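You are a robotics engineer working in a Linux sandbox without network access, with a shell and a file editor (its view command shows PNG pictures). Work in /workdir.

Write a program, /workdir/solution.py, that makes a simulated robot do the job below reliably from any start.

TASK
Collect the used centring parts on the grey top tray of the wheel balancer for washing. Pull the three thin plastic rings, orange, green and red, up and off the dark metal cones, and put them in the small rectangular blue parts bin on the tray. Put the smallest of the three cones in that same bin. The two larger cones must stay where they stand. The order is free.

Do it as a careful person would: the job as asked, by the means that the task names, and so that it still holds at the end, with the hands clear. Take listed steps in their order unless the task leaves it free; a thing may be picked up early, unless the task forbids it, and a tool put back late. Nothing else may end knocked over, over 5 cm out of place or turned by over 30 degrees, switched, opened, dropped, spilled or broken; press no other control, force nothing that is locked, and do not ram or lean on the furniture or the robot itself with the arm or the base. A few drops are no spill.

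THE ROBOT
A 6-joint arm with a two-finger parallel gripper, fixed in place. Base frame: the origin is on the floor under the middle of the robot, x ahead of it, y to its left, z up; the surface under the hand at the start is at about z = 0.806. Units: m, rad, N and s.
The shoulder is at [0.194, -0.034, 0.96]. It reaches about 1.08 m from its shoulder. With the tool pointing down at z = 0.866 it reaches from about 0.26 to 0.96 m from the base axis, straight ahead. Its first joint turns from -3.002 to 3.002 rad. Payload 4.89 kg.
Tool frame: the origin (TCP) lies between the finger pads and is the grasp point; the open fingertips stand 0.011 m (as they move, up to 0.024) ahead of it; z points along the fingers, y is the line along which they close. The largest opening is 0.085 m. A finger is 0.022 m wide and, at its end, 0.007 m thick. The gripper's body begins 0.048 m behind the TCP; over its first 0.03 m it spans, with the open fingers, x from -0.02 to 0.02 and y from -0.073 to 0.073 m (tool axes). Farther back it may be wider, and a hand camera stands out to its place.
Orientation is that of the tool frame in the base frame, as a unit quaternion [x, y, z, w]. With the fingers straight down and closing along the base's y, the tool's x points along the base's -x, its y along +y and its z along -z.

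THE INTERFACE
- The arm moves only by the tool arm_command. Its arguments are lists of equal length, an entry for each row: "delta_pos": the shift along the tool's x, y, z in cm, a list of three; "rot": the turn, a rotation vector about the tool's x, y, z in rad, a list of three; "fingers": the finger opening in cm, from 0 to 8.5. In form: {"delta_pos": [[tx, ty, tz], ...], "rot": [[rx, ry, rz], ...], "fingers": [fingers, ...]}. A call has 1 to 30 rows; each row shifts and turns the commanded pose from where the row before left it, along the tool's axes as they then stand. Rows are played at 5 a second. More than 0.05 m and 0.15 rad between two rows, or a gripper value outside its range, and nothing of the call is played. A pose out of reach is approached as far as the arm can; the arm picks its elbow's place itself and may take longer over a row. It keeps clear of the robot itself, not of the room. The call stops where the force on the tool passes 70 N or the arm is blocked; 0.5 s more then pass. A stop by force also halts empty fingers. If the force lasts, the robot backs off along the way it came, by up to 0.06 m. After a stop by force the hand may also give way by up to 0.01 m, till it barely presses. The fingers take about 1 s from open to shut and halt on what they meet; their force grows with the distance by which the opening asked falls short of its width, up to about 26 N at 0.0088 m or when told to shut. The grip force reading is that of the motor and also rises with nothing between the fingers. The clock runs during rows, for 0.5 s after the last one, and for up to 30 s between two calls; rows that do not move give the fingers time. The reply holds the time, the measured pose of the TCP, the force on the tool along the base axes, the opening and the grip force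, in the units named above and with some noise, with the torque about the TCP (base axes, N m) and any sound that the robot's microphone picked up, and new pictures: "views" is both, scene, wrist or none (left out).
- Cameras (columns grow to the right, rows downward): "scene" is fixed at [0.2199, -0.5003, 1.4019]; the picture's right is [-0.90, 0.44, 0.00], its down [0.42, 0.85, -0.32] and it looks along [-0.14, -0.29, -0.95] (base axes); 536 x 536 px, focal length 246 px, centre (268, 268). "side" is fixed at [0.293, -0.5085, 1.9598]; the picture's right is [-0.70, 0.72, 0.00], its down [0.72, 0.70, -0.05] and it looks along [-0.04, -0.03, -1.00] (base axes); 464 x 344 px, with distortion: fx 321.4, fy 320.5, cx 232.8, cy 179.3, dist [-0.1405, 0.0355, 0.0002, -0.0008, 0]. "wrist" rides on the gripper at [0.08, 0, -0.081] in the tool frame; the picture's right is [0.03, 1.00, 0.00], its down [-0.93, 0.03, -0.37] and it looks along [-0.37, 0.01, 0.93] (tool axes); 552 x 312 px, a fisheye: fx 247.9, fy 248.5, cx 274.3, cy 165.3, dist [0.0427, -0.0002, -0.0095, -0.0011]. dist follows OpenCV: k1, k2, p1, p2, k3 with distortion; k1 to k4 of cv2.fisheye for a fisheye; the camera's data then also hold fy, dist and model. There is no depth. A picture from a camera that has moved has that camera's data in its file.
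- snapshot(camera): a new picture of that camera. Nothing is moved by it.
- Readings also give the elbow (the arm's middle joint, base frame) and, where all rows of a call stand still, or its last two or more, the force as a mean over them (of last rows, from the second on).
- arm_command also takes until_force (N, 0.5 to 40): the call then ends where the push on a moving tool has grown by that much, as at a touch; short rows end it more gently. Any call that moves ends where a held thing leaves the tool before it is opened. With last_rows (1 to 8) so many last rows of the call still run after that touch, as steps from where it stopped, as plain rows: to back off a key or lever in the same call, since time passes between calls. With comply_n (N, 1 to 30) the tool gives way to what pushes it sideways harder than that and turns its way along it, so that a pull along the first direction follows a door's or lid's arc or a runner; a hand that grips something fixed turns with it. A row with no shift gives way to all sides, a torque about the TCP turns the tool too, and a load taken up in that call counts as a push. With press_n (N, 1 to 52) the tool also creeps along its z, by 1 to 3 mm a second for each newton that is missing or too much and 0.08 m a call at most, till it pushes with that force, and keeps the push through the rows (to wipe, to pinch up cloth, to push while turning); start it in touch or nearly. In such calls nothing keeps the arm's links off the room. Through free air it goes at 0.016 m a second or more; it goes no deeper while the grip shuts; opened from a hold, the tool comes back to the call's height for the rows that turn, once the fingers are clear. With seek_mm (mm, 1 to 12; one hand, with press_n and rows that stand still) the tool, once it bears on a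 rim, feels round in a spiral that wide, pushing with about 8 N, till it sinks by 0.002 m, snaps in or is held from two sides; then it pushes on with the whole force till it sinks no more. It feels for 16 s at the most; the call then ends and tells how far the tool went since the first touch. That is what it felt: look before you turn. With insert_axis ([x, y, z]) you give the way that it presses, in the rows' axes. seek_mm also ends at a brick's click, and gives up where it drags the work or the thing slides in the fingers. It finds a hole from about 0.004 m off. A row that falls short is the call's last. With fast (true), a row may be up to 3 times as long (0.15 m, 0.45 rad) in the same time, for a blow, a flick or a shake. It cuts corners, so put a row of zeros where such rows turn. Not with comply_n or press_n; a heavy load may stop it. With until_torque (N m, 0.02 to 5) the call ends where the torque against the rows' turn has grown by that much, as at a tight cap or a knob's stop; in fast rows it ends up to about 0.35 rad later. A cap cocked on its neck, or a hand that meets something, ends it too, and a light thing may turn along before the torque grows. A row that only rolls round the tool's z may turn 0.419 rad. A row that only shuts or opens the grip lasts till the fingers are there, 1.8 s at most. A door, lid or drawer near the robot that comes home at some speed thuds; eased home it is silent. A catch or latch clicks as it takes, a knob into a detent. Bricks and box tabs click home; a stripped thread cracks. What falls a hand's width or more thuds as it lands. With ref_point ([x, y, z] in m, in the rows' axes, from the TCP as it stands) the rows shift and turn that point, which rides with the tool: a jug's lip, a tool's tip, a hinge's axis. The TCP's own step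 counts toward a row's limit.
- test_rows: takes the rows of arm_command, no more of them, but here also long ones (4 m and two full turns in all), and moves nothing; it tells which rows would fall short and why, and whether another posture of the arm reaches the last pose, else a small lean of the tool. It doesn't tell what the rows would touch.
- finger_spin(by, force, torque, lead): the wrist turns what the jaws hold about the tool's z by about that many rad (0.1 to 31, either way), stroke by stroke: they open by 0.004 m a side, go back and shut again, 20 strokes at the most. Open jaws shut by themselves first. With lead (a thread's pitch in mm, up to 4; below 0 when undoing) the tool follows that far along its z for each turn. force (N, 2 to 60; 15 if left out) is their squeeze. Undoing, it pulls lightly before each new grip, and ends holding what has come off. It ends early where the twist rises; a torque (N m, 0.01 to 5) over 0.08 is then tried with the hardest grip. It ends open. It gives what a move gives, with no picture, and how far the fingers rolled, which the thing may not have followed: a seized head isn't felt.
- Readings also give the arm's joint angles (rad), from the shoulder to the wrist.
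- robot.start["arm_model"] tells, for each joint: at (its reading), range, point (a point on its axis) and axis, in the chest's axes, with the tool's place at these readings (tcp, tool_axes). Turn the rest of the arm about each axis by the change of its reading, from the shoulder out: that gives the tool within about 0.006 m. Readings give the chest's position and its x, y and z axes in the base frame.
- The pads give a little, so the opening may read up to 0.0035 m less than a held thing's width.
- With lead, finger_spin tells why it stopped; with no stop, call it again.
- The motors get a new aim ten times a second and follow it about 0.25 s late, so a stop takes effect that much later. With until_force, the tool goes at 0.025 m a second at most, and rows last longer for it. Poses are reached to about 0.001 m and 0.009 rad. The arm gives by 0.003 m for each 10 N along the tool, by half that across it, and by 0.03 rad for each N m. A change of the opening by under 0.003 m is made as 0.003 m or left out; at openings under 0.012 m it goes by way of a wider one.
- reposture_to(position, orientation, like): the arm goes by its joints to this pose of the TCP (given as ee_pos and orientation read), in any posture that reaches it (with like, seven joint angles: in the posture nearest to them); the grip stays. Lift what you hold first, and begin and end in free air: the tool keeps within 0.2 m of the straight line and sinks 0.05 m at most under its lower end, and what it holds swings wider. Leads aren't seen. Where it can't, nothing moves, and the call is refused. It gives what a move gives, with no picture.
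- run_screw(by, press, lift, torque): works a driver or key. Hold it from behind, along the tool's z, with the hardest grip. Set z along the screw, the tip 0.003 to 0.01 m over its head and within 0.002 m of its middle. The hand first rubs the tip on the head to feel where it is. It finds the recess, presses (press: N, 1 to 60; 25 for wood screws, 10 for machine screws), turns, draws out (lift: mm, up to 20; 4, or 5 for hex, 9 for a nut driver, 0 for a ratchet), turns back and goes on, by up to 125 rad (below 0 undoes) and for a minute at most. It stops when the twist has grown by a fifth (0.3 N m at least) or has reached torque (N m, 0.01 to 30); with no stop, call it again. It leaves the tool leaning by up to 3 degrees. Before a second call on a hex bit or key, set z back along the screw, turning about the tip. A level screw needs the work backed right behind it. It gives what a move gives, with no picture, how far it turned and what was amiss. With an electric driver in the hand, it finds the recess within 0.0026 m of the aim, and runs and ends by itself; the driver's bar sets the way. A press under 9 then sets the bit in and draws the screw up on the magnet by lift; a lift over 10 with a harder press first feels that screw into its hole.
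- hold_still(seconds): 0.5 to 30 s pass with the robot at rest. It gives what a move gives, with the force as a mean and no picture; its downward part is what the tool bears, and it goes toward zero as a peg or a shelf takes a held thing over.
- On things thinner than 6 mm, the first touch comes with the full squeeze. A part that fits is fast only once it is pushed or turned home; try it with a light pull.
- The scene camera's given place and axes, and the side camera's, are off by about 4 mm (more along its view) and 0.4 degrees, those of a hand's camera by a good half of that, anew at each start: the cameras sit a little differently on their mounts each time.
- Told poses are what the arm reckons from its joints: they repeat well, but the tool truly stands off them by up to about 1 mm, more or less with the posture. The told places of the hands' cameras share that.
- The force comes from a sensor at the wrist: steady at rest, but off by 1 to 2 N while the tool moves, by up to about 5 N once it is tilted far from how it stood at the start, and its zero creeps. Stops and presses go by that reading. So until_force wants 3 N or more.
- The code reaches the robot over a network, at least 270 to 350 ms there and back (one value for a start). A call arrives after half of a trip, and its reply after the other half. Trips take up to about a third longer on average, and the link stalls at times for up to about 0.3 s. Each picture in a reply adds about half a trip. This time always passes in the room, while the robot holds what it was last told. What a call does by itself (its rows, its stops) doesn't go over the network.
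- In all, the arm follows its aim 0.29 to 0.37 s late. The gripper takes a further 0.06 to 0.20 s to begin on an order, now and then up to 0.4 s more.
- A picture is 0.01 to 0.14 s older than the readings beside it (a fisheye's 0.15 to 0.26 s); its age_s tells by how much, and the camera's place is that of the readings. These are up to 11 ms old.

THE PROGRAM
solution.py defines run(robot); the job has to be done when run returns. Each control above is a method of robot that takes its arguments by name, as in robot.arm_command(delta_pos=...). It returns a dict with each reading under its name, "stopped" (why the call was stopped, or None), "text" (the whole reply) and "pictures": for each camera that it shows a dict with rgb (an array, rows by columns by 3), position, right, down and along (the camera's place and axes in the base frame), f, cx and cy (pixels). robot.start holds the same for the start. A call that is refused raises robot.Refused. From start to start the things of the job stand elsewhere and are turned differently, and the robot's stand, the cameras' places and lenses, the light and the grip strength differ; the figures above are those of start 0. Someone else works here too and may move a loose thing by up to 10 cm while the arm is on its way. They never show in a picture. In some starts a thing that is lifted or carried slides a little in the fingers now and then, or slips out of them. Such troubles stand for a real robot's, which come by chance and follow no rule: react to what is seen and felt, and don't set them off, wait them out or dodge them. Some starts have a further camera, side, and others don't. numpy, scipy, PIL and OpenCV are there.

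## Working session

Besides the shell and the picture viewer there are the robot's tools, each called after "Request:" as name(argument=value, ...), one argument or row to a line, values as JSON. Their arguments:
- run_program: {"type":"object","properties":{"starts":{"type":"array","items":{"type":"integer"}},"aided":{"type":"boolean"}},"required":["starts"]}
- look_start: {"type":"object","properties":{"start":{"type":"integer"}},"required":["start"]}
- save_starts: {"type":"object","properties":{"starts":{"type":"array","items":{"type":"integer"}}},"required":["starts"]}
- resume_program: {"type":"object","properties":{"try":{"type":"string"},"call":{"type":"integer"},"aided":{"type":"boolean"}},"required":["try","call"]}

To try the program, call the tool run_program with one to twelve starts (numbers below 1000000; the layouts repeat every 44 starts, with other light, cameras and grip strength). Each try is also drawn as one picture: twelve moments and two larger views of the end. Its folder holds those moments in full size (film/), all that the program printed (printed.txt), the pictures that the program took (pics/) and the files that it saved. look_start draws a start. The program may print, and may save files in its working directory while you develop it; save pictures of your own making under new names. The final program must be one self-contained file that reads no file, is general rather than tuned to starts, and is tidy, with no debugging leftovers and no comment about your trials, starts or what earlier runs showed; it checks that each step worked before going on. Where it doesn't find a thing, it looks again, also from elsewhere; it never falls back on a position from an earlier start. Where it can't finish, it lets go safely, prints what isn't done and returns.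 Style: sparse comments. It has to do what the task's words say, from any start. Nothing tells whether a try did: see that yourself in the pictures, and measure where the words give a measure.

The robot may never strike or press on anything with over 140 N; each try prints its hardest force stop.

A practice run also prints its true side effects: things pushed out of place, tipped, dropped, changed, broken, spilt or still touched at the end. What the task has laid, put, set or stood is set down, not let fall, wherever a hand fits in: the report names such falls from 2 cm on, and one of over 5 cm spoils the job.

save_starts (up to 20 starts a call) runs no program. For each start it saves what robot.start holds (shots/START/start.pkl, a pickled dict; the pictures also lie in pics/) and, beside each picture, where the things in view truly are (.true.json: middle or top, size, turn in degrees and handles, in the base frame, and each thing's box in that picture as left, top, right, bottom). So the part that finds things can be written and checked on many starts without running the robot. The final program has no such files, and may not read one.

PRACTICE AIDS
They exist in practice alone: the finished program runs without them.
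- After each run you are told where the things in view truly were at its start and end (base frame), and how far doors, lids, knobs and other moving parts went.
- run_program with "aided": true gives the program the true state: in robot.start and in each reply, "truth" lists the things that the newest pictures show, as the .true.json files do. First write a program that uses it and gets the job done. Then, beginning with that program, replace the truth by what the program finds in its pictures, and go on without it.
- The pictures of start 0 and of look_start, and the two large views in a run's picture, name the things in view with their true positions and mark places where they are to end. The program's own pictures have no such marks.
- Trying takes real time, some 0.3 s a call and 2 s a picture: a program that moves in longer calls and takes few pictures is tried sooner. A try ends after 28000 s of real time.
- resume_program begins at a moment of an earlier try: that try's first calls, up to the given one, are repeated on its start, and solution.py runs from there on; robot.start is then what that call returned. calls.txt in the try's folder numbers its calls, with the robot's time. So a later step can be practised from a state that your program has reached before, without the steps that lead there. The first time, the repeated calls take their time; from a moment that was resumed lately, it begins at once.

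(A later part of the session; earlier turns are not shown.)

```bash
cd /workdir && cat src/20_vision.py
```

```text
# ---------------------------------------------------------------- vision

class View:
    """One picture with its camera model."""

    def __init__(self, reply, camera, mount=(0, 0, 0)):
        pic = reply["pictures"][camera]
        self.rgb = np.asarray(pic["rgb"], np.float32)
        self.grey = cv2.GaussianBlur(np.log(self.rgb.mean(2) + 15), (0, 0), 0.7)
        u, _, vt = np.linalg.svd(np.array([pic["right"], pic["down"], pic["along"]], float))
        self.axes = u @ vt
        self.pos = np.asarray(pic["position"], float) + np.dot(mount, self.axes)
        self.f = np.array([pic["f"], pic.get("fy") or pic["f"]], float)
        self.c = np.array([pic["cx"], pic["cy"]], float) - 0.5
        self.fisheye = pic.get("model") == "fisheye"
        self.dist = np.zeros(5) if pic.get("dist") is None else np.asarray(pic["dist"], float)
        self.on_hand = camera == "wrist"
        free = np.ones(self.grey.shape, np.uint8)
        if self.on_hand:
            self._blank_hand(free, reply)
        self.plain = self.free = cv2.erode(free, np.ones((7, 7)), borderValue=0).astype(np.float32)

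    def _blank_hand(self, free, reply):
        _, patches = cv2.connectedComponents((self.grey < np.log(27)).astype(np.uint8))
        for corner in {patches[0, 0], patches[0, -1], patches[-1, 0], patches[-1, -1]} - {0}:
            free[patches == corner] = 0
        for link in hand_links(mm(reply["width"])):
            hull = cv2.convexHull(self.project(Pose.read(reply).world(link)).astype(np.int32))
            cv2.fillPoly(free, [hull], 0)
            cv2.polylines(free, [hull], True, 0, 9)

    def hide(self, part):
        """Leaves out the pixels that a part covers."""
        hull = cv2.convexHull(self.project(part.rims).astype(np.int32))
        for image in (self.free, self.plain, self.colour):
            cv2.fillPoly(image, [hull], 0)
            cv2.polylines(image, [hull], True, 0, 13)

    def _distort(self, xy):
        k1, k2, p1, p2, k3 = self.dist
        x, y = xy[..., 0], xy[..., 1]
        s = np.minimum(x * x + y * y, 4.0)
        skew = np.stack([2 * p1 * x * y + p2 * (s + 2 * x * x), 2 * p2 * x * y + p1 * (s + 2 * y * y)], -1)
        return xy * (1 + s * (k1 + s * (k2 + s * k3)))[..., None] + skew

    def _bend(self, theta):
        k, s = self.dist, np.minimum(theta * theta, 2.0)
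        return 1 + s * (k[0] + s * (k[1] + s * (k[2] + s * k[3])))

    def project(self, pts):
        c = (pts - self.pos) @ self.axes.T
        if not self.fisheye:
            return self._distort(c[..., :2] / np.maximum(c[..., 2:], 0.02)) * self.f + self.c
        r = np.hypot(c[..., 0], c[..., 1]) + 1e-12
        theta = np.arctan2(r, c[..., 2])
        return c[..., :2] * (theta * self._bend(theta) / r)[..., None] * self.f + self.c

    def rays(self, px):
        xy = (px - self.c) / self.f
        if self.fisheye:
            theta = r = np.linalg.norm(xy, axis=-1, keepdims=True) + 1e-12
            for _ in range(8):
                theta = r / self._bend(theta)
            return np.hstack([xy * np.sin(theta) / r, np.cos(theta)]) @ self.axes
        plain = xy
        for _ in range(12):
            plain = plain + xy - self._distort(plain)
        return unit(np.hstack([plain, np.ones((len(xy), 1))])) @ self.axes

    def sees(self, pts):
        return sample(self.free, self.project(pts)) > 0.5

    def range_to(self, point):
        return np.linalg.norm(point - self.pos)

    def outline(self, corners, pieces=4):
        """Pixels along a closed polygon in space."""
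        corners = np.asarray(corners)
        steps = np.arange(pieces)[:, None] / pieces
        pts = corners[..., None, :] + steps * (np.roll(corners, -1, -2) - corners)[..., None, :]
        return self.project(pts.reshape(corners.shape[:-2] + (-1, 3)))

    def read_colours(self, tray):
        """Hue and colourfulness of what lies on the tray, with the tray's own grey as white."""
        lanes = tray.world(Tray.LANES)
        greys = sample(self.rgb, self.project(lanes))[self.sees(lanes)] + 1
        cast = np.median(greys / greys.mean(1, keepdims=True), 0) if len(greys) > 8 else np.ones(3, np.float32)
        rgb = cv2.GaussianBlur(self.rgb, (0, 0), 0.5) / np.clip(cast, 0.85, 1.15)
        # The fringe of a red or orange thing takes the hue of its core, not that of a blend.
        warmth = excess(rgb[..., :1], rgb[..., 1:].max(2, keepdims=True))
        pure = np.where(warmth > 0, cv2.GaussianBlur(rgb * warmth ** 4, (0, 0), 1.5), rgb)
        self.hue = (cv2.cvtColor(pure, cv2.COLOR_RGB2HSV)[..., 0] + 60) % 360 - 60
        self.colour = (rgb.max(2) - rgb.min(2)) / (rgb.max(2) + 30)
        self.on_tray = np.zeros_like(self.free)
        x, y = Tray.HALF + Tray.WALL
        rim = tray.world([(-x, -y, 0.03), (x, -y, 0.03), (x, y, 0.03), (-x, y, 0.03)])
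        cv2.fillPoly(self.on_tray, [self.outline(rim, 40).astype(np.int32)], 1)
        for low, high in Tray.CONTROLS:
            hull = cv2.convexHull(self.project(tray.world(lattice(*zip(low, high)))).astype(np.int32))
            cv2.fillPoly(self.on_tray, [hull], 0)
        self.plain = self.free * (cv2.dilate(self.colour, np.ones((3, 3))) < 0.22)

    def tint(self, hues, on_tray=True):
        """Colourfulness of the pixels within a range of hues."""
        return self.colour * ((self.hue > hues[0]) & (self.hue <= hues[1])) * (self.on_tray if on_tray else 1)

    def rise(self, px, normals, reach):
        return sample(self.grey, px + reach * normals) - sample(self.grey, px - reach * normals)

    def edges(self, px, normals, reach=1.2):
        """Softly limited rise of the brightness along normals; zero where the picture cannot tell."""
        return np.tanh(self.rise(px, normals, reach) / 0.2) * sample(self.plain, px)

    def lines(self, px, normals, reach):
        """By how much the brightness changes more across a curve than along it, whichever side is darker."""
        across, along = [np.tanh(abs(self.rise(px, n, reach)) / 0.13) for n in (normals, normals[..., ::-1] * (1, -1))]
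        return (across - along) * sample(self.free, px)


def curve_normals(px):
    along = unit(np.gradient(px, axis=-2))
    return np.stack([along[..., 1], -along[..., 0]], -1)


def fit_mount(replies):
    """How far the hand's camera is off its told place, in its own axes, by where the open fingers show."""
    sets = [(View(r, "wrist"), Pose.read(r).world(pad_edges(r["width"]))) for r in replies]

    def score(shifts, reach):
        total = 0
        for view, pts in sets:
            px = view.project(pts - (shifts @ view.axes)[..., None, None, :])
            rise = view.rise(px, curve_normals(view.project(pts)), reach) * (px[..., 1] < len(view.grey) - 3)
            total = total + abs(np.tanh(rise / 0.3).mean(-1)).mean(-1)
        return total

    shifts = lattice(np.linspace(-0.007, 0.007, 21), np.linspace(-0.007, 0.007, 15), np.linspace(-0.012, 0.012, 17))
    return climb(lambda shift: score(shift, 1.0), shifts[score(shifts, 1.5).argmax()], [0.0004, 0.0004, 0.001], 80)[0]


def tray_likeness(tray, view):
    """How well the lit screen and the even grey lanes agree with a pose of the tray."""
    screen, lanes = tray.world(Tray.SCREEN), tray.world(Tray.LANES)
    rgb = sample(view.rgb, view.project(screen))[view.sees(screen)]
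    lit = np.where((rgb[:, 2] > 150) & (rgb[:, 2] > rgb[:, 0] + 10), 1, -1).sum() / (len(rgb) + 2)
    logs = np.log(sample(view.rgb, view.project(lanes))[view.sees(lanes)] + 10)
    if len(logs) < 10:
        return 0.0
    off = logs - np.median(logs, 0)
    shade = off.mean(1, keepdims=True)
    return 0.5 * lit + np.mean((abs(shade[:, 0]) < 0.25) & (abs(off - shade).max(1) < 0.04))


def find_tray(views):
    """The tray, by matching its walls and dividers on the pictures laid flat; None if nothing resembles it."""
    cell = 0.01
    xs, ys = np.arange(-0.9, 1.7, cell / 2), np.arange(-1.7, 1.7, cell / 2)
    level = np.dstack([*np.meshgrid(xs, ys), np.full((len(ys), len(xs)), ROUGH_TRAY_HEIGHT + 0.03)])
    field = 0
    for view in views:
        px = view.project(level)
        grey = sample(view.grey, px)
        gx, gy = cv2.Sobel(grey, cv2.CV_32F, 1, 0) / 8, cv2.Sobel(grey, cv2.CV_32F, 0, 1) / 8
        power = gx * gx + gy * gy
        lines = np.dstack([gx * gx - gy * gy, 2 * gx * gy, -power]) / (power + 0.025 ** 2)[..., None]
        lines[..., 2] += 0.3
        field = field + cv2.GaussianBlur(lines * sample(view.free, px)[..., None], (0, 0), 1.5)[::2, ::2]

    u, v = np.meshgrid(np.arange(-60, 61) * cell, np.arange(-60, 61) * cell)
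    half_x, half_y = Tray.HALF
    guesses = []
    for yaw in np.radians(np.arange(0, 360, 2.5)):
        x, y = np.cos(yaw) * u + np.sin(yaw) * v, np.cos(yaw) * v - np.sin(yaw) * u
        off_line = np.min([abs(x - k) for k in (-half_x, half_x) + Tray.DIVIDERS], 0)
        ridges = (np.exp(-(off_line / 0.012) ** 2) * (abs(y) < half_y)
                  - np.exp(-((abs(y) - half_y) / 0.012) ** 2) * (abs(x) < half_x))
        bare = (abs(x) < half_x) & (abs(y) < half_y - 0.025) & (off_line > 0.028)
        template = np.dstack([ridges * np.cos(2 * yaw), ridges * np.sin(2 * yaw), 0.15 * bare]).astype(np.float32)
        match = cv2.matchTemplate(field, template, cv2.TM_CCORR)
        for _ in range(3):
            j, i = np.unravel_index(match.argmax(), match.shape)
            guesses.append((match[j, i], Tray(np.array([xs[2 * i + 120], ys[2 * j + 120], ROUGH_TRAY_HEIGHT]), yaw)))
            match[max(j - 8, 0):j + 9, max(i - 8, 0):i + 9] = 0
    top = max(m for m, _ in guesses)
    ranked = [(m / top + np.mean([tray_likeness(t, v) for v in views]), t) for m, t in guesses if m > 0.55 * top]
    score, tray = max(ranked, key=lambda r: r[0], default=(0, None))
    return fit_tray(tray, views) if score > 1.4 else None


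def fit_tray(tray, views, wide=True):
    """Refines the tray's pose on the edges of its walls and dividers."""
    (x, y), d = Tray.HALF, Tray.DIVIDER_HALF
    lines = []
    for s in (-1, 1):
        for out, z, facing in ((Tray.WALL, Tray.RIM, 0), (0, Tray.RIM, 0), (0, 0, -s)):
            lines += [((s * (x + out), -y, z), (s * (x + out), y, z), (facing, 0, 0)),
                      ((-x, s * (y + out), z), (x, s * (y + out), z), (0, facing, 0))]
        for k, (z, facing) in product(Tray.DIVIDERS, ((Tray.DIVIDER_TOP, 0), (0, s))):
            lines.append(((k + s * d, -y, z), (k + s * d, y, z), (facing, 0, 0)))
    sets = []
    for view in views:
        eye = tray.local(view.pos)
        pts = np.array([np.linspace(a, b, 40) for a, b, facing in lines if (eye - a) @ facing >= 0])
        keep = view.sees(tray.world(pts)) & (angle_between(eye - pts, UP) < 1.1)
        if keep.any():
            sets.append((view, pts[keep], curve_normals(view.project(tray.world(pts)))[keep]))

    def shifted(q):
        return Tray(tray.world([q[0], q[1], 0]), tray.yaw + q[2])

    def score(q):
        moved = shifted(q)
        return sum(abs(view.edges(view.project(moved.world(pts)), normals)).sum() for view, pts, normals in sets)

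    best = np.zeros(3)
    if wide:
        shifts, turns = np.linspace(-0.024, 0.024, 17), np.linspace(-0.035, 0.035, 11)
        best = max(lattice(shifts, [0], turns), key=score)
        best = max(lattice(best[:1], 1.5 * np.linspace(-0.024, 0.024, 33), best[2:]), key=score)
    steps = np.array([0.002, 0.002, 0.004])
    return shifted(climb(lambda q: score(q) - np.sum(((q - best) / steps) ** 2), best, steps, 80)[0])


def tray_map(tray, z, cell):
    """A grid of points over the tray, rows by columns by 3."""
    xs, ys = [np.arange(-h, h, cell) for h in Tray.HALF]
    return tray.world(lattice(xs, ys, [z])).reshape(len(xs), len(ys), 3)


def peaks(values, grid, count, apart):
    values, found = values.copy(), []
    for _ in range(count):
        at = np.unravel_index(values.argmax(), values.shape)
        found.append((grid[at], values[at]))
        values[flat_distance(grid, grid[at]) < apart] = -np.inf
    return found


def colour_spots(views, tray, hues, size, least_area, count=1):
    """Middles of the largest patches of a colour on the tray."""
    cell = 0.003
    grid = tray_map(tray, 0.03, cell)
    cover = np.max([sample(v.tint(hues), v.project(grid)) > 0.12 for v in views], 0).astype(np.float32)
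    area = cv2.GaussianBlur(cover, (0, 0), size / cell, borderType=cv2.BORDER_CONSTANT) * 2 * np.pi * size ** 2
    return [p for p, a in peaks(area, grid, count, 2.5 * size) if a > least_area]


def warm_split(views, tray):
    """The hue halfway between those of the red and the orange ring, if both show."""
    warm, medians = (-25, 50), []
    for spot in colour_spots(views, tray, warm, 0.03, 1e-4, 2):
        hues = np.hstack([v.hue[ring_pixels(v, warm, spot, 0.055)[1] > 0] for v in views])
        medians += [np.median(hues)] if len(hues) else []
    return np.mean(medians) if len(medians) == 2 and np.ptp(medians) > 8 else None


def bare_places(views, tray, radius):
    """Points of the tray's floor with nothing dark or coloured within the radius."""
    cell = 0.005
    grid = tray_map(tray, 0, cell)
    bare = np.zeros(grid.shape[:2], bool)
    for view in views:
        px = view.project(grid)
        seen = (sample(view.plain, px) > 0.9) & (angle_between(view.pos - grid, UP) < 1.1)
        grey = sample(view.grey, px)
        if seen.any():
            bare |= seen & (grey > np.median(grey[seen]) - 0.3)
    bare &= tray.wall_distance(grid + 0.01 * UP) > cell
    room = cv2.distanceTransform(np.pad(bare, 1).astype(np.uint8), cv2.DIST_L2, 5)[1:-1, 1:-1] * cell
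    return grid[::3, ::3][room[::3, ::3] > radius]


def ring_pixels(view, hues, near, within, on_tray=True):
    """Rays to the pixels of a ring's colour around a point, and the mask they come from."""
    tint = view.tint(hues, on_tray)
    window = np.zeros_like(tint)
    cv2.fillPoly(window, [view.project(circle(near, near - view.pos, within, 24)).astype(np.int32)], 1)
    tint = tint * window
    strong = tint[tint > 0.11]
    if len(strong) < 8:
        return np.zeros((0, 3)), window * 0
    mask = tint > max(0.11, 0.6 * np.percentile(strong, 90))
    px = np.argwhere(mask)[:, ::-1].astype(float)
    return view.rays(px[np.random.default_rng(0).permutation(len(px))[:400]]), mask.astype(np.float32)


def circle_misses(view, rays, centre, axis, radius, n=32):
    """By what angle each ray passes a circle."""
    side = unit(np.cross(rays, view.axes[1]))
    spokes = heading(np.linspace(0, 2 * np.pi, n + 1)) @ frame(axis, (0.8, 0.5, 0.33)).T
    pts = centre - view.pos + radius * (1 + (np.pi / n) ** 2 / 3) * spokes
    a, b = side @ pts.T, np.cross(rays, side) @ pts.T
    da, db, a, b = np.diff(a), np.diff(b), a[:, :-1], b[:, :-1]
    t = np.clip(-(a * da + b * db) / (da * da + db * db + 1e-15), 0, 1)
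    return np.hypot(a + t * da, b + t * db).min(1) / view.range_to(centre)


def tipped(axis, lean):
    return unit(frame(axis) @ turn([lean[0], lean[1], 0], 1) @ UP)


def ring_agreement(ring, view, hues, on_tray=True):
    """The share of the ring that shows its colour in a picture, and the share of that colour that it explains."""
    rays, mask = ring_pixels(view, hues, ring.centre, ring.wide + 0.015, on_tray)
    pts = circle(ring.centre, ring.axis, ring.radius, 60)
    seen = view.sees(pts)
    if seen.sum() < 12 or not len(rays):
        return 0.0, 0.0
    slack = 0.0065 / view.range_to(ring.centre) + 1 / view.f[0]
    misses = circle_misses(view, rays, ring.centre, ring.axis, ring.radius)
    return np.mean(sample(mask, view.project(pts))[seen] > 0.3), np.mean(abs(misses) < slack)


def fit_ring(name, guess, views, hues, any_way=False, on_tray=True, within=0.065, trust=(0.05, 0.03, 3, 0.003)):
    """The ring closest to the rays of its colour. trust: likely errors of the guess's place, height, axis, radius."""
    sets = [(v, ring_pixels(v, hues, guess.centre, within, on_tray)[0]) for v in views]
    sets = [(v, rays) for v, rays in sets if len(rays) >= 8]
    if not sets:
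        return None
    spread = np.repeat(trust, (2, 1, 2, 1))

    def solve(axis, start, count):
        def residuals(q):
            pose = (guess.centre + q[:3], tipped(axis, q[3:5]), guess.radius + q[5])
            misses = np.hstack([circle_misses(v, rays[:count], *pose) * v.range_to(guess.centre) for v, rays in sets])
            return np.hstack([np.sqrt(np.log1p((misses / 0.005) ** 2) * 100 / len(misses)), q / spread])
        return least_squares(residuals, start, x_scale=[1, 1, 1, 30, 30, 1], max_nfev=15, xtol=1e-3, ftol=1e-4), axis

    axes = [guess.axis] + (list(unit(heading(np.arange(6) * np.pi / 3) + 0.6 * UP)) if any_way else [])
    best, axis = min((solve(a, np.zeros(6), 70) for a in axes), key=lambda s: s[0].cost)
    q = solve(axis, best.x, 400)[0].x
    axis = tipped(axis, q[3:5])
    return Part.ring(name, guess.centre + q[:3], axis * np.sign(axis[2] + 1e-9), guess.radius + q[5])


def cone_contours(cone, view):
    """Pixels and outward normals along the cone's outline, its bore and the edge of the end that faces the camera."""
    hull = cv2.convexHull(view.project(cone.rims).astype(np.float32))[:, 0]
    hull = np.vstack([hull, hull[:1]])
    run = np.hstack([0, np.cumsum(np.linalg.norm(np.diff(hull, axis=0), axis=1))])
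    at = np.linspace(0, run[-1], 48, endpoint=False)
    sign = 1 if (view.pos - cone.centre) @ cone.axis > 0 else -1
    curves = [np.column_stack([np.interp(at, run, hull[:, k]) for k in (0, 1)])]
    curves += [view.project(circle(cone.end(sign), cone.axis, r, 48))
               for r in (cone.bore, cone.narrow if sign > 0 else cone.wide)]
    px = np.array(curves)
    normals = curve_normals(px)
    outward = np.sign(np.sum(normals * (px - px.mean(1, keepdims=True)), -1, keepdims=True))
    facing = np.clip(4 * sign * unit(view.pos - cone.end(sign)) @ cone.axis, 0, 1)
    return px, normals * outward, facing


def cone_score(cone, views, shifts=np.zeros((1, 3)), reach=1.2):
    """How well the cone shows, for each shift of it: upright it is dark with a darker bore, otherwise it may shine."""
    total = 0
    for view in views:
        px, normals, facing = cone_contours(cone, view)
        offsets = view.project(cone.centre + shifts) - view.project(cone.centre)
        rise = (view.lines if cone.tilt > 0 else view.edges)(px + offsets[:, None, None], normals, reach)
        total = total + 0.5 * rise[:, 0].mean(1) + facing * (0.35 * rise[:, 1] + 0.15 * abs(rise[:, 2])).mean(1)
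    return total / len(views)


def fit_upright_cone(names, foot, views, scale=USUAL_SCALE, span=0.016):
    """Of the named cones, the one that best fits near a point of the floor: its score, name and shape."""
    shifts = lattice(*[np.arange(-span, span + 0.001, 0.002)] * 2, [0])
    fits = []
    for name in names:
        def build(q):
            return Part.cone(name, foot + [q[0], q[1], 0], q[2])

        shift = shifts[cone_score(Part.cone(name, foot, scale), views, shifts, 2.0).argmax()]
        q, score = climb(lambda q: cone_score(build(q), views)[0] - 6 * (q[2] - scale) ** 2,
                         [shift[0], shift[1], scale], [0.0015, 0.0015, 0.025], 70)
        fits.append((score, name, build(q)))
    return max(fits, key=lambda f: f[0])


def fit_fallen_cone(name, foot, views, scale):
    """The best fit of a cone that leans, lies on its side or stands on its head: its score and shape."""
    upright = Part.cone(name, foot, scale)
    shifts = lattice(*[np.linspace(-0.03, 0.03, 21)] * 2, [0])

    def resting(shift, axis):
        cone = replace(upright, axis=axis)
        return replace(cone, centre=cone.centre + shift + (foot[2] - cone.rims[:, 2].min()) * UP)

    guesses = []
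    for tilt in np.radians([15, 32, 50, 70, 90, 108, 130, 155, 180]):
        for side in np.linspace(0, 2 * np.pi, 1 + int(19 * np.sin(tilt)), endpoint=False):
            axis = turn(heading(side), tilt) @ UP
            scores = cone_score(resting(0, axis), views, shifts, 2.5)
            guesses.append((scores.max(), shifts[scores.argmax()], axis))
    fits = []
    for _, shift, axis in sorted(guesses, key=lambda g: -g[0])[:6]:
        def build(q):
            return resting(q[:3], tipped(axis, q[3:]))

        q, score = climb(lambda q: cone_score(build(q), views)[0] - 5 * abs(q[2]),
                         [*shift, 0, 0], [0.002, 0.002, 0.002, 0.1, 0.1], 120)
        fits.append((score, build(q)))
    return max(fits, key=lambda f: f[0])


def outline_score(cone, views):
    return cone_score(replace(cone, axis=tipped(cone.axis, (1e-3, 0))), views)[0]


def bore_contrast(cone, view):
    """How much darker the bore is than nearly all of the cone's top face."""
    def shade(radius, percentile):
        px = view.project(circle(cone.end(1), UP, radius, 40))
        clear = sample(view.plain, px) > 0.5
        return np.percentile(sample(view.grey, px)[clear], percentile) if clear.sum() > 10 else np.nan

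    return np.nan_to_num(shade(cone.radius, 15) - shade(0.6 * cone.bore, 70))


def dark_spots(views, tray, z, size, count, near=None, within=np.inf):
    """Places on the tray that are darker than their surroundings at the given height."""
    cell = 0.004
    grid = tray_map(tray, z, cell)
    total, seen_by = 0, 0
    for view in views:
        px = view.project(grid)
        weight = sample(view.plain * view.on_tray, px) * (angle_between(view.pos - grid, UP) < 1.25)
        grey = sample(view.grey, px) * weight
        blur = [[cv2.GaussianBlur(m, (0, 0), s / cell) for m in (grey, weight)] for s in (size, 0.05)]
        (inner, inner_weight), (outer, outer_weight) = blur
        seen = inner_weight > 0.35
        total = total + seen * (outer / (outer_weight + 1e-6) - inner / (inner_weight + 1e-6))
        seen_by = seen_by + seen
    dark = total / (seen_by + 0.3) * (tray.wall_distance(grid - (z - 0.02) * UP) > 0.012)
    if near is not None:
        dark = dark * (flat_distance(grid, near) < within)
    return [p - z * UP for p, depth in peaks(dark, grid, count, 0.06) if depth > 0.17]


def find_cones(views, tray, near=None, within=np.inf, scale=USUAL_SCALE):
    """The upright cones that show in the views, by name."""
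    fits = []
    for foot in dark_spots(views, tray, 0.043, 0.008, 4 if near is not None else 7, near, within):
        seeing = [v for v in views if v.sees(foot + 0.04 * UP)]
        if seeing:
            score, name, cone = fit_upright_cone(CONE_RADII, foot, seeing, scale)
            contrast = max(bore_contrast(cone, v) for v in seeing)
            if score > 0.25 and (contrast > 0.2 or not seeing[0].on_hand):
                fits.append((score + 0.5 * contrast, name, cone))
    found = {}
    for _, name, cone in sorted(fits, key=lambda f: -f[0]):
        if all(flat_distance(cone.centre, c.centre) > 0.8 * (cone.wide + c.wide) for c in found.values()):
            found.setdefault(name, cone)
    return found


def busy_spots(views, tray, count, near=None, within=np.inf):
    """Places on the tray with edges that belong neither to its walls nor to a coloured thing."""
    cell = 0.002
    grid = tray_map(tray, 0.03, cell)
    busy = 0
    for view in views:
        px, sight = view.project(grid), grid - view.pos
        on_rays = [grid + sight * dz / sight[..., 2:] for dz in (-0.03, -0.015, 0.005)]
        clear = np.all([tray.wall_distance(p) > 0.007 for p in on_rays], 0) & (angle_between(sight, -UP) < 1.0)
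        slope = np.hypot(*np.gradient(view.grey)) * cv2.erode(view.plain * view.on_tray, np.ones((7, 7)))
        busy = busy + cv2.GaussianBlur(clear * np.tanh(excess(sample(slope, px), 0.02) / 0.04), (0, 0), 0.022 / cell)
    if near is not None:
        busy = busy * (flat_distance(grid, near) < within)
    return [p - 0.03 * UP for p, level in peaks(busy, grid, count, 0.07) if level > 0.03]


def find_fallen_cone(name, views, tray, near, within, scale):
    """The named cone in whatever way it has come to lie, apart from the other cones."""
    others = [c for n, c in find_cones(views, tray, near, within + 0.05, scale).items() if n != name]
    fits = []
    for foot in busy_spots(views, tray, 3, near, within):
        score, cone = fit_fallen_cone(name, foot, views, scale)
        rivals = [outline_score(c, views) for c in others if flat_distance(c.centre, cone.centre) < c.wide]
        fits += [(score, cone)] * int(score > max(rivals + [0.33 if len(views) > 1 else 0.27]))
    return max(fits, key=lambda f: f[0], default=(0, None))[1]


class BinSight:
    """Compares poses of the bin with the blue of one picture."""

    def __init__(self, view, hues, near):
        self.view = view
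        px = view.project(circle(near + 0.035 * UP, near - view.pos, 0.16, 24))
        self.low = np.maximum(px.min(0), 0).astype(int)
        high = np.maximum(px.max(0), self.low + 1).astype(int)
        crop = np.s_[self.low[1]:high[1], self.low[0]:high[0]]
        blue = np.clip((view.tint(hues, on_tray=False) - 0.15) / 0.2, 0, 1)
        hidden = np.pad(view.free[5:-5, 5:-5] == 0, 5)
        enclosed = cv2.morphologyEx(((blue > 0.3) | hidden).astype(np.uint8), cv2.MORPH_CLOSE, np.ones((3, 3)))
        cv2.fillPoly(enclosed, cv2.findContours(enclosed, cv2.RETR_EXTERNAL, cv2.CHAIN_APPROX_SIMPLE)[0], 1)
        against = view.free * ((view.colour < 0.2) | (blue > 0)) * (1 - cv2.erode(enclosed, np.ones((3, 3))))
        self.evidence = (blue - (1 - blue) * against)[crop].astype(np.float32)

    def draw(self, tub):
        mask = np.zeros((2 * self.evidence.shape[0], 2 * self.evidence.shape[1]), np.uint8)
        for px in self.view.outline(tub.faces()):
            cv2.fillPoly(mask, [np.round((px - self.low + 0.25) * 16).astype(np.int32)], 255, shift=3)
        return cv2.resize(mask, self.evidence.shape[::-1], interpolation=cv2.INTER_AREA).astype(np.float32) / 255

    def match(self, tub):
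        return float(self.draw(tub).ravel() @ self.evidence.ravel())


def fit_bin(guess, views, hues, any_way=False, sized=False):
    """The bin whose outline covers the blue of the views best, and how well, up to 1."""
    sights = [BinSight(v, hues, guess.centre) for v in views]
    sights = [(s, np.maximum(s.evidence, 0).sum()) for s in sights if s.evidence.size]
    sights = [(s, blue) for s, blue in sights if blue > 40]
    if not sights:
        return guess, 0.0

    def build(q):
        return Bin(guess.centre + [q[0], q[1], 0], q[2], guess.scale if sized else np.clip(q[3], 0.85, 1.1))

    def score(q):
        tub = build(q)
        return np.mean([s.match(tub) / blue for s, blue in sights])

    starts = [(0, 0, guess.yaw, guess.scale)]
    if any_way:
        turns = sorted([(0, 0, yaw, guess.scale) for yaw in np.arange(12) * np.pi / 12], key=score)[-2:]
        starts = [np.add(q, (0, 0, flip, 0)) for q in turns for flip in (0, np.pi)]
    count = 3 if sized else 4
    rough = max((climb(score, q[:count], [0.008, 0.008, 0.12, 0.03][:count], 60) for q in starts), key=lambda r: r[1])
    q, best = climb(score, rough[0], [0.002, 0.002, 0.03, 0.01][:count], 100)
    return build(q), best


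def find_in_bin(name, tub, view, hues, radii):
    """The named part, if a picture from above shows it in the bin."""
    inside = tub.world(tub.scale * lattice(np.linspace(-0.044, 0.044, 45), np.linspace(-0.07, 0.07, 71), [0.012]))
    if name not in RING_RADII:
        inside = inside + 0.022 * UP
        drab = view.free * (cv2.dilate(view.colour, np.ones((3, 3))) < 0.27)
        hits = inside[sample(drab, view.project(inside)) > 0.5]
        return Part.cone(name, hits.mean(0) - 0.02 * UP, tub.scale) if len(hits) > 0.07 * len(inside) else None
    hits = inside[sample(view.tint(hues[name], on_tray=False), view.project(inside)) > 0.11]
    if len(hits) < 60:
        return None
    guess = Part.ring(name, hits.mean(0), UP, radii[name])
    ring = fit_ring(name, guess, [view], hues[name], on_tray=False, trust=(0.03, 0.003, 0.1, 0.0003))
    if ring and tub.holds(ring.centre) and ring_agreement(ring, view, hues[name], on_tray=False)[0] > 0.4:
        return ring
    return None
```

```bash
cd /workdir && cat src/30_arm.py src/40_plan.py
```

```text
# ---------------------------------------------------------------- arm

class Kinematics:
    """The arm's geometry, elbow up, with lengths from the arm's own model."""
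    SWING, ROLL = 1.83, 2.95

    def __init__(self, start):
        model = start["arm_model"]
        pts, side = np.array(model["point"])[[0, 1, 3, 4, 5]], np.array(model["axis"][1])
        self.base = pts[0] + start["chest position"]
        self.span = sum(np.linalg.norm(np.cross(pts[k + 1] - pts[k], side)) for k in (1, 2)) - 0.007
        self.offset = (pts[4] - pts[0]) @ side
        self.hand = (model["tcp"] - pts[4]) @ model["tool_axes"][2]
        self.wrist = np.linalg.norm(np.cross(model["tcp"] - pts[4], model["tool_axes"][2]))

    def _wrist(self, p, z):
        """The first joint's angle, the axis of the fifth joint, and the three joints of the wrist."""
        last = p - self.hand * z
        d = last - self.base
        swing = np.arctan2(d[..., 1], d[..., 0]) - np.arcsin(np.clip(self.offset / flat_distance(d, 0), -1, 1))
        side = heading(swing + np.pi / 2)
        out = unit(np.cross(z, side))
        middle = last - self.wrist * out
        return swing, out, np.stack([middle - self.offset * side, middle, last], -2)

    @staticmethod
    def _nearest(swing):
        """How near the wrist may come; on the left, the elbow would meet the post behind the base."""
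        return np.interp(swing, (0.15, 0.45), (0.25, 0.45))

    def wrist_points(self, pose):
        return self._wrist(pose.p, pose.R[..., 2])[2]

    def roll(self, pose):
        x, z = pose.R[..., 0], pose.R[..., 2]
        out = self._wrist(pose.p, z)[1]
        return np.arctan2(dot(x, np.cross(out, z)), -dot(x, out))

    def rolled(self, p, z, roll):
        out = self._wrist(p, z)[1]
        x = np.sin(roll)[..., None] * np.cross(out, z) - np.cos(roll)[..., None] * out
        return Pose.from_axes(p, np.cross(z, x), z)

    def strain(self, pose):
        """A cost that grows toward the arm's limits and is infinite beyond them."""
        swing, _, wrist = self._wrist(pose.p, pose.R[..., 2])
        spare = np.stack([(self.span - np.linalg.norm(wrist[..., 0, :] - self.base, axis=-1)) / 0.015,
                          (flat_distance(wrist[..., 2, :], self.base) - self._nearest(swing)) / 0.05,
                          (self.SWING - abs(swing)) / 0.05,
                          (self.ROLL - abs(self.roll(pose))) / 0.2])
        return np.where(spare.min(0) < 0, np.inf, 0.15 * np.sum(excess(1, spare) ** 2, 0))

    def within_reach(self, pose):
        """The pose, shifted as far as the arm's limits need."""
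        swing, _, wrist = self._wrist(pose.p, pose.R[..., 2])
        first, last = wrist[..., 0, :] - self.base, (wrist[..., 2, :] - self.base) * (1, 1, 0)
        far = excess(np.linalg.norm(first, axis=-1), self.span)
        distance = np.maximum(np.linalg.norm(last, axis=-1), self._nearest(swing)) - 1.1 * far
        bearing = np.clip(swing, -self.SWING, self.SWING) + np.arcsin(self.offset / distance)
        return pose.shifted(distance[..., None] * heading(bearing) - last)


class Arm:
    """Plays poses as rows, and keeps the latest readings."""

    def __init__(self, robot):
        self.robot = robot
        self.kin = Kinematics(robot.start)
        self._read(robot.start)
        self.opening = min(self.width, MAX_OPENING)

    def _read(self, reply):
        self.reply = reply
        self.pose = Pose.read(reply)
        self.width, self.stopped = reply["width"], bool(reply.get("stopped"))
        force = reply.get("mean force")
        self.force = np.array(reply["contact_force"] if force is None else force, float)

    def _rows(self, poses):
        pairs = list(zip([self.pose] + poses, poses))
        return dict(delta_pos=[(100 * a.R.T @ (b.p - a.p)).tolist() for a, b in pairs],
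                    rot=[Rot.from_matrix(a.R.T @ b.R).as_rotvec().tolist() for a, b in pairs],
                    fingers=[100 * float(self.opening)] * len(poses))

    def play(self, poses, guard=None, picture=False):
        """Goes through the poses; False if the arm was stopped or fell short."""
        poses = poses + poses[-1:] * (2 if picture else 1)
        for k in range(0, len(poses), 30):
            batch = poses[k:k + 30]
            options = {} if guard is None else {"until_force": guard}
            views = "wrist" if picture and k + 30 >= len(poses) else "none"
            self._read(self.robot.arm_command(**self._rows(batch), views=views, **options))
            twist = Rot.from_matrix(self.pose.R.T @ batch[-1].R).magnitude()
            if self.stopped or np.linalg.norm(self.pose.p - batch[-1].p) > 0.015 or twist > 0.06:
                return False
        return True

    def move(self, goal, step=0.04, **options):
        return self.play(self.pose.line_to(goal, step), **options)

    def feel(self, goal, force=3.5, slow_part=0.02):
        """Goes straight to the goal, slowly at the end; False if a touch ended it."""
        way = goal.p - self.pose.p
        near = goal.shifted(-unit(way) * min(slow_part, np.linalg.norm(way)))
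        return self.play(self.pose.line_to(near, 0.012) + near.line_to(goal, 0.002), guard=force)

    def rest(self, rows=2, **options):
        return self.play([self.pose] * rows, **options)

    def grip(self, opening):
        self.opening = opening
        return self.rest(3)


# ---------------------------------------------------------------- planning

TRAVEL_HEIGHT = 0.098
APPROACH = 0.06
RING_OPENING, CONE_OPENING = 0.028, 0.04


@dataclass
class Grasp:
    pose: Pose
    opening: float
    held: Part
    cost: float


@dataclass
class Release:
    pose: Pose
    opening: float
    fall: float


def cheapest(known_cost, further_cost):
    """Index and cost of the best option; the further cost is reckoned only for those that can still win."""
    order = np.argsort(known_cost)[:min(np.isfinite(known_cost).sum(), 30000)]
    best, least = None, np.inf
    for ids in np.array_split(order, len(order) // 80 + 1):
        if not len(ids) or known_cost[ids[0]] >= least:
            break
        cost = known_cost[ids] + further_cost(ids)
        if cost.min() < least:
            best, least = ids[cost.argmin()], cost.min()
    return best, least


def tightness(gap, least, ample):
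    return np.where(gap < least, np.inf, 1.5 * (excess(ample, gap) / ample) ** 2)


def orientations(leans, rolls):
    """Tool axes for each roll, pointing down and leaning to twelve sides by each of the leans."""
    down = Pose.from_axes(None, heading(np.asarray(rolls) + np.pi / 2), np.tile(-UP, (len(rolls), 1))).R
    lean, side = lattice(np.radians(leans), np.arange(12) * np.pi / 6).T
    tips = Rot.from_rotvec(np.vstack([np.zeros(3), lean[:, None] * heading(side + rolls[0])])).as_matrix()
    return (tips[:, None] @ down).reshape(-1, 3, 3)


def wall_grasps(part):
    """Poses that pinch the part's wall, or its two faces; the part in the hand for each; and their costs."""
    ring = part.is_ring
    pitches = np.arange(-50, 51, 10) if ring else np.arange(-20, 21, 10)
    slants = [-16, -8, 0, 8, 16, 24] + [75, 90, 105] * int(abs(part.axis[2]) < 0.9)
    pasts = [0.007, 0.005, 0.0035, 0.002, 0.0005, -0.001] if ring else [0.006, 0.002, -0.002, -0.006]
    face, around, pitch, slant, flip, past = lattice(
        (-1, 1), np.arange(24) * np.pi / 12, np.radians(pitches), np.radians(slants), (-1, 1), pasts).T[..., None]
    by_faces = slant > 1
    normal, outward = face * part.axis, heading(around[:, 0]) @ frame(part.axis, (0.01, 0, 1)).T
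    tangent = np.cross(normal, outward)
    y, back = outward * np.cos(slant) - normal * np.sin(slant), normal * np.cos(slant) + outward * np.sin(slant)
    x, z = tangent * np.cos(pitch) + back * np.sin(pitch), tangent * np.sin(pitch) - back * np.cos(pitch)
    wall = part.radius - 0.004 if ring else part.radius + np.where(face > 0, 0.004, 0.005)
    offset = np.where(by_faces, part.radius - 0.005, wall) * outward
    tip = part.centre + offset + past * z + 0.012 * np.sin(pitch) * x * ring
    poses = Pose.from_axes(tip - tip_lead(0.012) * z, flip * y, z)

    skew = slant - by_faces * np.pi / 2
    cost = 1.5 * pitch ** 2 + np.where(skew < 0, 8, 3) * skew ** 2 + 2.5 * by_faces
    cost = cost + ((pasts[0] - past) / (0.01 if ring else 0.014)) ** 2
    if ring and part.tilt < 0.2:
        cost = np.where(past > part.height / 2 - 0.001, np.inf, cost)

    def held(i):
        squared = turn(tangent[i], skew[i, 0])
        return poses[i].in_hand(replace(part, centre=part.centre + offset[i] - squared @ offset[i], axis=squared @ part.axis))

    return poses, held, cost[:, 0]


class Planner:
    """Chooses poses and routes that the arm reaches and that keep the hand clear of the balancer and the things."""

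    def __init__(self, arm, view):
        self.arm, self.kin, self.tray = arm, arm.kin, None
        self.eye, self.eye_axes = (view.pos - arm.pose.p) @ arm.pose.R, view.axes @ arm.pose.R

    def gap(self, sweep, pts, room, things=()):
        """For each option, the least distance of the points from anything but the floor over the poses of a sweep."""
        least = np.full(len(sweep[0].p), 0.02)
        for poses in sweep:
            live = least > 0
            world = poses[live].world(pts)
            gap = np.full(world.shape[:2], 0.04)
            local = self.tray.local(world)
            tests = [(self.tray.wall_distance, local[..., 2] < Tray.RIM + 0.03),
                     (self.tray.fixture_distance, abs(local[..., 1]) > 0.28)]
            tests += [(t.distance, flat_distance(world, t.centre) < t.extent + 0.03) for t in things]
            for distance, near in tests:
                if near.any():
                    gap[near] = np.minimum(gap[near], distance(world[near]))
            least[live] = np.minimum(least[live], (gap - room).min(1))
        return least

    def wrist_gap(self, poses):
        wrist = self.kin.wrist_points(poses)
        return np.minimum(self.tray.fixture_distance(wrist), wrist[..., 2] - self.tray.centre[2] - 0.06).min(-1) - 0.06

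    def lowest(self, poses, pts, room=0):
        return (poses.R[..., 2, :] @ pts.T - room).min(-1) + poses.p[..., 2] - self.tray.centre[2]

    def effort(self, poses):
        rolling = abs(self.kin.roll(poses) - self.kin.roll(self.arm.pose))
        return self.kin.strain(poses) + np.where(poses.lean < 1.1, 0.6 * poses.lean ** 2, np.inf) + 0.02 * rolling

    def route(self, goal, held=None, step=0.04):
        """Poses that rise above everything on the tray, cross to the goal and sink to it."""
        start, kin = self.arm.pose, self.kin
        pts = hand_shape(mm(self.arm.width))[0]
        pts = pts if held is None else np.vstack([pts, held.rims])
        rolls, zs = (kin.roll(start), kin.roll(goal)), (start.R[:, 2], goal.R[:, 2])
        turning = abs(rolls[1] - rolls[0]) + angle_between(*zs)
        n = 2 + int(max(np.linalg.norm(goal.p - start.p) / step, turning / 0.12) / 3)
        way = kin.rolled(np.linspace(start.p, goal.p, n), unit(np.linspace(*zs, n)), np.linspace(*rolls, n))
        way = way.shifted(excess(TRAVEL_HEIGHT, self.lowest(way, pts))[:, None] * UP)
        for _ in range(30):
            way = kin.within_reach(way)
            close = np.minimum(self.tray.fixture_distance(way.world(pts)).min(1), self.wrist_gap(way)) < 0.03
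            if not close.any():
                break
            way = way.shifted(0.005 * close[:, None] * (self.tray.axes[:, 1] + UP))
        stops = [start] + [way[i] for i in range(n)] + [goal]
        return [pose for a, b in zip(stops, stops[1:]) for pose in a.line_to(b, step)]

    def viewpoint(self, target, height, earlier=()):
        """A pose from which the hand's camera sees the target, from another side than the earlier views did."""
        axes = orientations((12, 24, 36), np.arange(12) * np.pi / 6)
        bearings = unit(lattice((-0.42, 0, 0.42), (-0.1,), (1,))) @ self.eye_axes
        i, j = lattice(range(len(axes)), range(len(bearings))).T
        sight = np.einsum("nij,nj->ni", axes[i], bearings[j])
        rise = self.tray.centre[2] + height - target[2]
        poses = Pose(target - sight * rise / np.maximum(-sight[:, 2:], 0.3) - axes[i] @ self.eye, axes[i])
        cost = self.effort(poses) + 2 * excess(angle_between(sight, -UP), 0.55) ** 2
        cost += 0.1 * np.linalg.norm(poses.p - self.arm.pose.p, axis=1)
        for view in earlier:
            cost += 4 * excess(0.7, angle_between(sight, target - view.pos)) ** 2
        pts, room = hand_shape(mm(self.arm.opening))

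        def crowding(ids):
            gap = np.minimum(self.gap([poses[ids]], pts, room), self.wrist_gap(poses[ids]))
            return np.where((gap < 0.015) | (self.lowest(poses[ids], pts) < TRAVEL_HEIGHT), np.inf, 0)

        best, _ = cheapest(cost, crowding)
        return None if best is None else poses[best]

    def grasp(self, part, others, failed=()):
        poses, held, cost = wall_grasps(part)
        cost = cost + self.effort(poses) + self.kin.strain(poses.backed(APPROACH)) + self.kin.strain(poses.shifted(0.03 * UP))
        for pose in failed:
            cost = cost + 1.5 * np.exp(-np.sum((poses.p - pose.p) ** 2, 1) / 0.02 ** 2)
        found = []
        for opening, surcharge in ((RING_OPENING, 0), (0.02, 0.4)) if part.is_ring else ((CONE_OPENING, 0), (0.065, 1)):
            pts, room = hand_shape(mm(opening))
            usable = np.isfinite(cost)
            usable[usable] = self.lowest(poses[usable], pts, room) > 0.001

            def crowding(ids):
                at = poses[ids]
                sweep = [at.backed(d) for d in (0.006, 0.02, 0.04, APPROACH)] + [at.backed(APPROACH).shifted(0.03 * UP)]
                resting = np.minimum(self.gap([at], pts, room, others), self.wrist_gap(at))
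                own = np.min([part.distance(p.world(pts)).min(1) for p in (at, sweep[1])], 0)
                return (tightness(self.gap(sweep, pts, room, others), 0.001, 0.008) + tightness(own, 0.0005, 0.005)
                        + np.where(resting < 0.0005, np.inf, 0))

            limit = min([g.cost for g in found], default=np.inf)
            best, total = cheapest(np.where(usable & (cost + surcharge < limit), cost + surcharge, np.inf), crowding)
            if best is not None:
                found.append(Grasp(poses[best], opening, held(best), total))
        return min(found, key=lambda g: g.cost, default=None)

    def release(self, held, spots, spot_costs, others, yaw, leans=(6, 12, 18, 24, 30, 36)):
        """The pose that sets the held part down on one of the spots, as level and as low as there is room for."""
        axes = orientations(leans, yaw + np.arange(24) * np.pi / 12)
        sag = -(axes[:, 2] @ (held.rims - held.centre).T).min(1)
        keep = sag < sag.min() + 0.02
        axes, sag = axes[keep], sag[keep]
        i, j, k = np.indices((len(axes), len(spots), 5)).reshape(3, -1)
        height = sag[i] + np.array([0, 0.004, 0.009, 0.016, 0.028])[k]
        poses = Pose(spots[j] + height[:, None] * UP - (axes @ held.centre)[i], axes[i])
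        fall = height - held.height / 2
        cost = spot_costs[j] + 40 * fall + (fall / 0.015) ** 2 + self.effort(poses) + self.kin.strain(poses.shifted(0.07 * UP))
        opening = max(self.arm.width + 0.011, 0.016)
        pts, room = hand_shape(mm(opening))
        walls = [t for t in others if isinstance(t, Bin)]

        def crowding(ids):
            at = poses[ids]
            sweep = [at.shifted(d * UP) for d in (0.002, 0.02, 0.04, 0.06)]
            blocked = (self.lowest(at, pts, room) < 0) | (self.wrist_gap(at) < 0)
            return (tightness(self.gap(sweep, pts, room, others), 0.0015, 0.007) + np.where(blocked, np.inf, 0)
                    + tightness(self.gap([at], held.rims, 0, walls), 0, 0.003))

        best, _ = cheapest(cost, crowding)
        return None if best is None else Release(poses[best], opening, fall[best])
```

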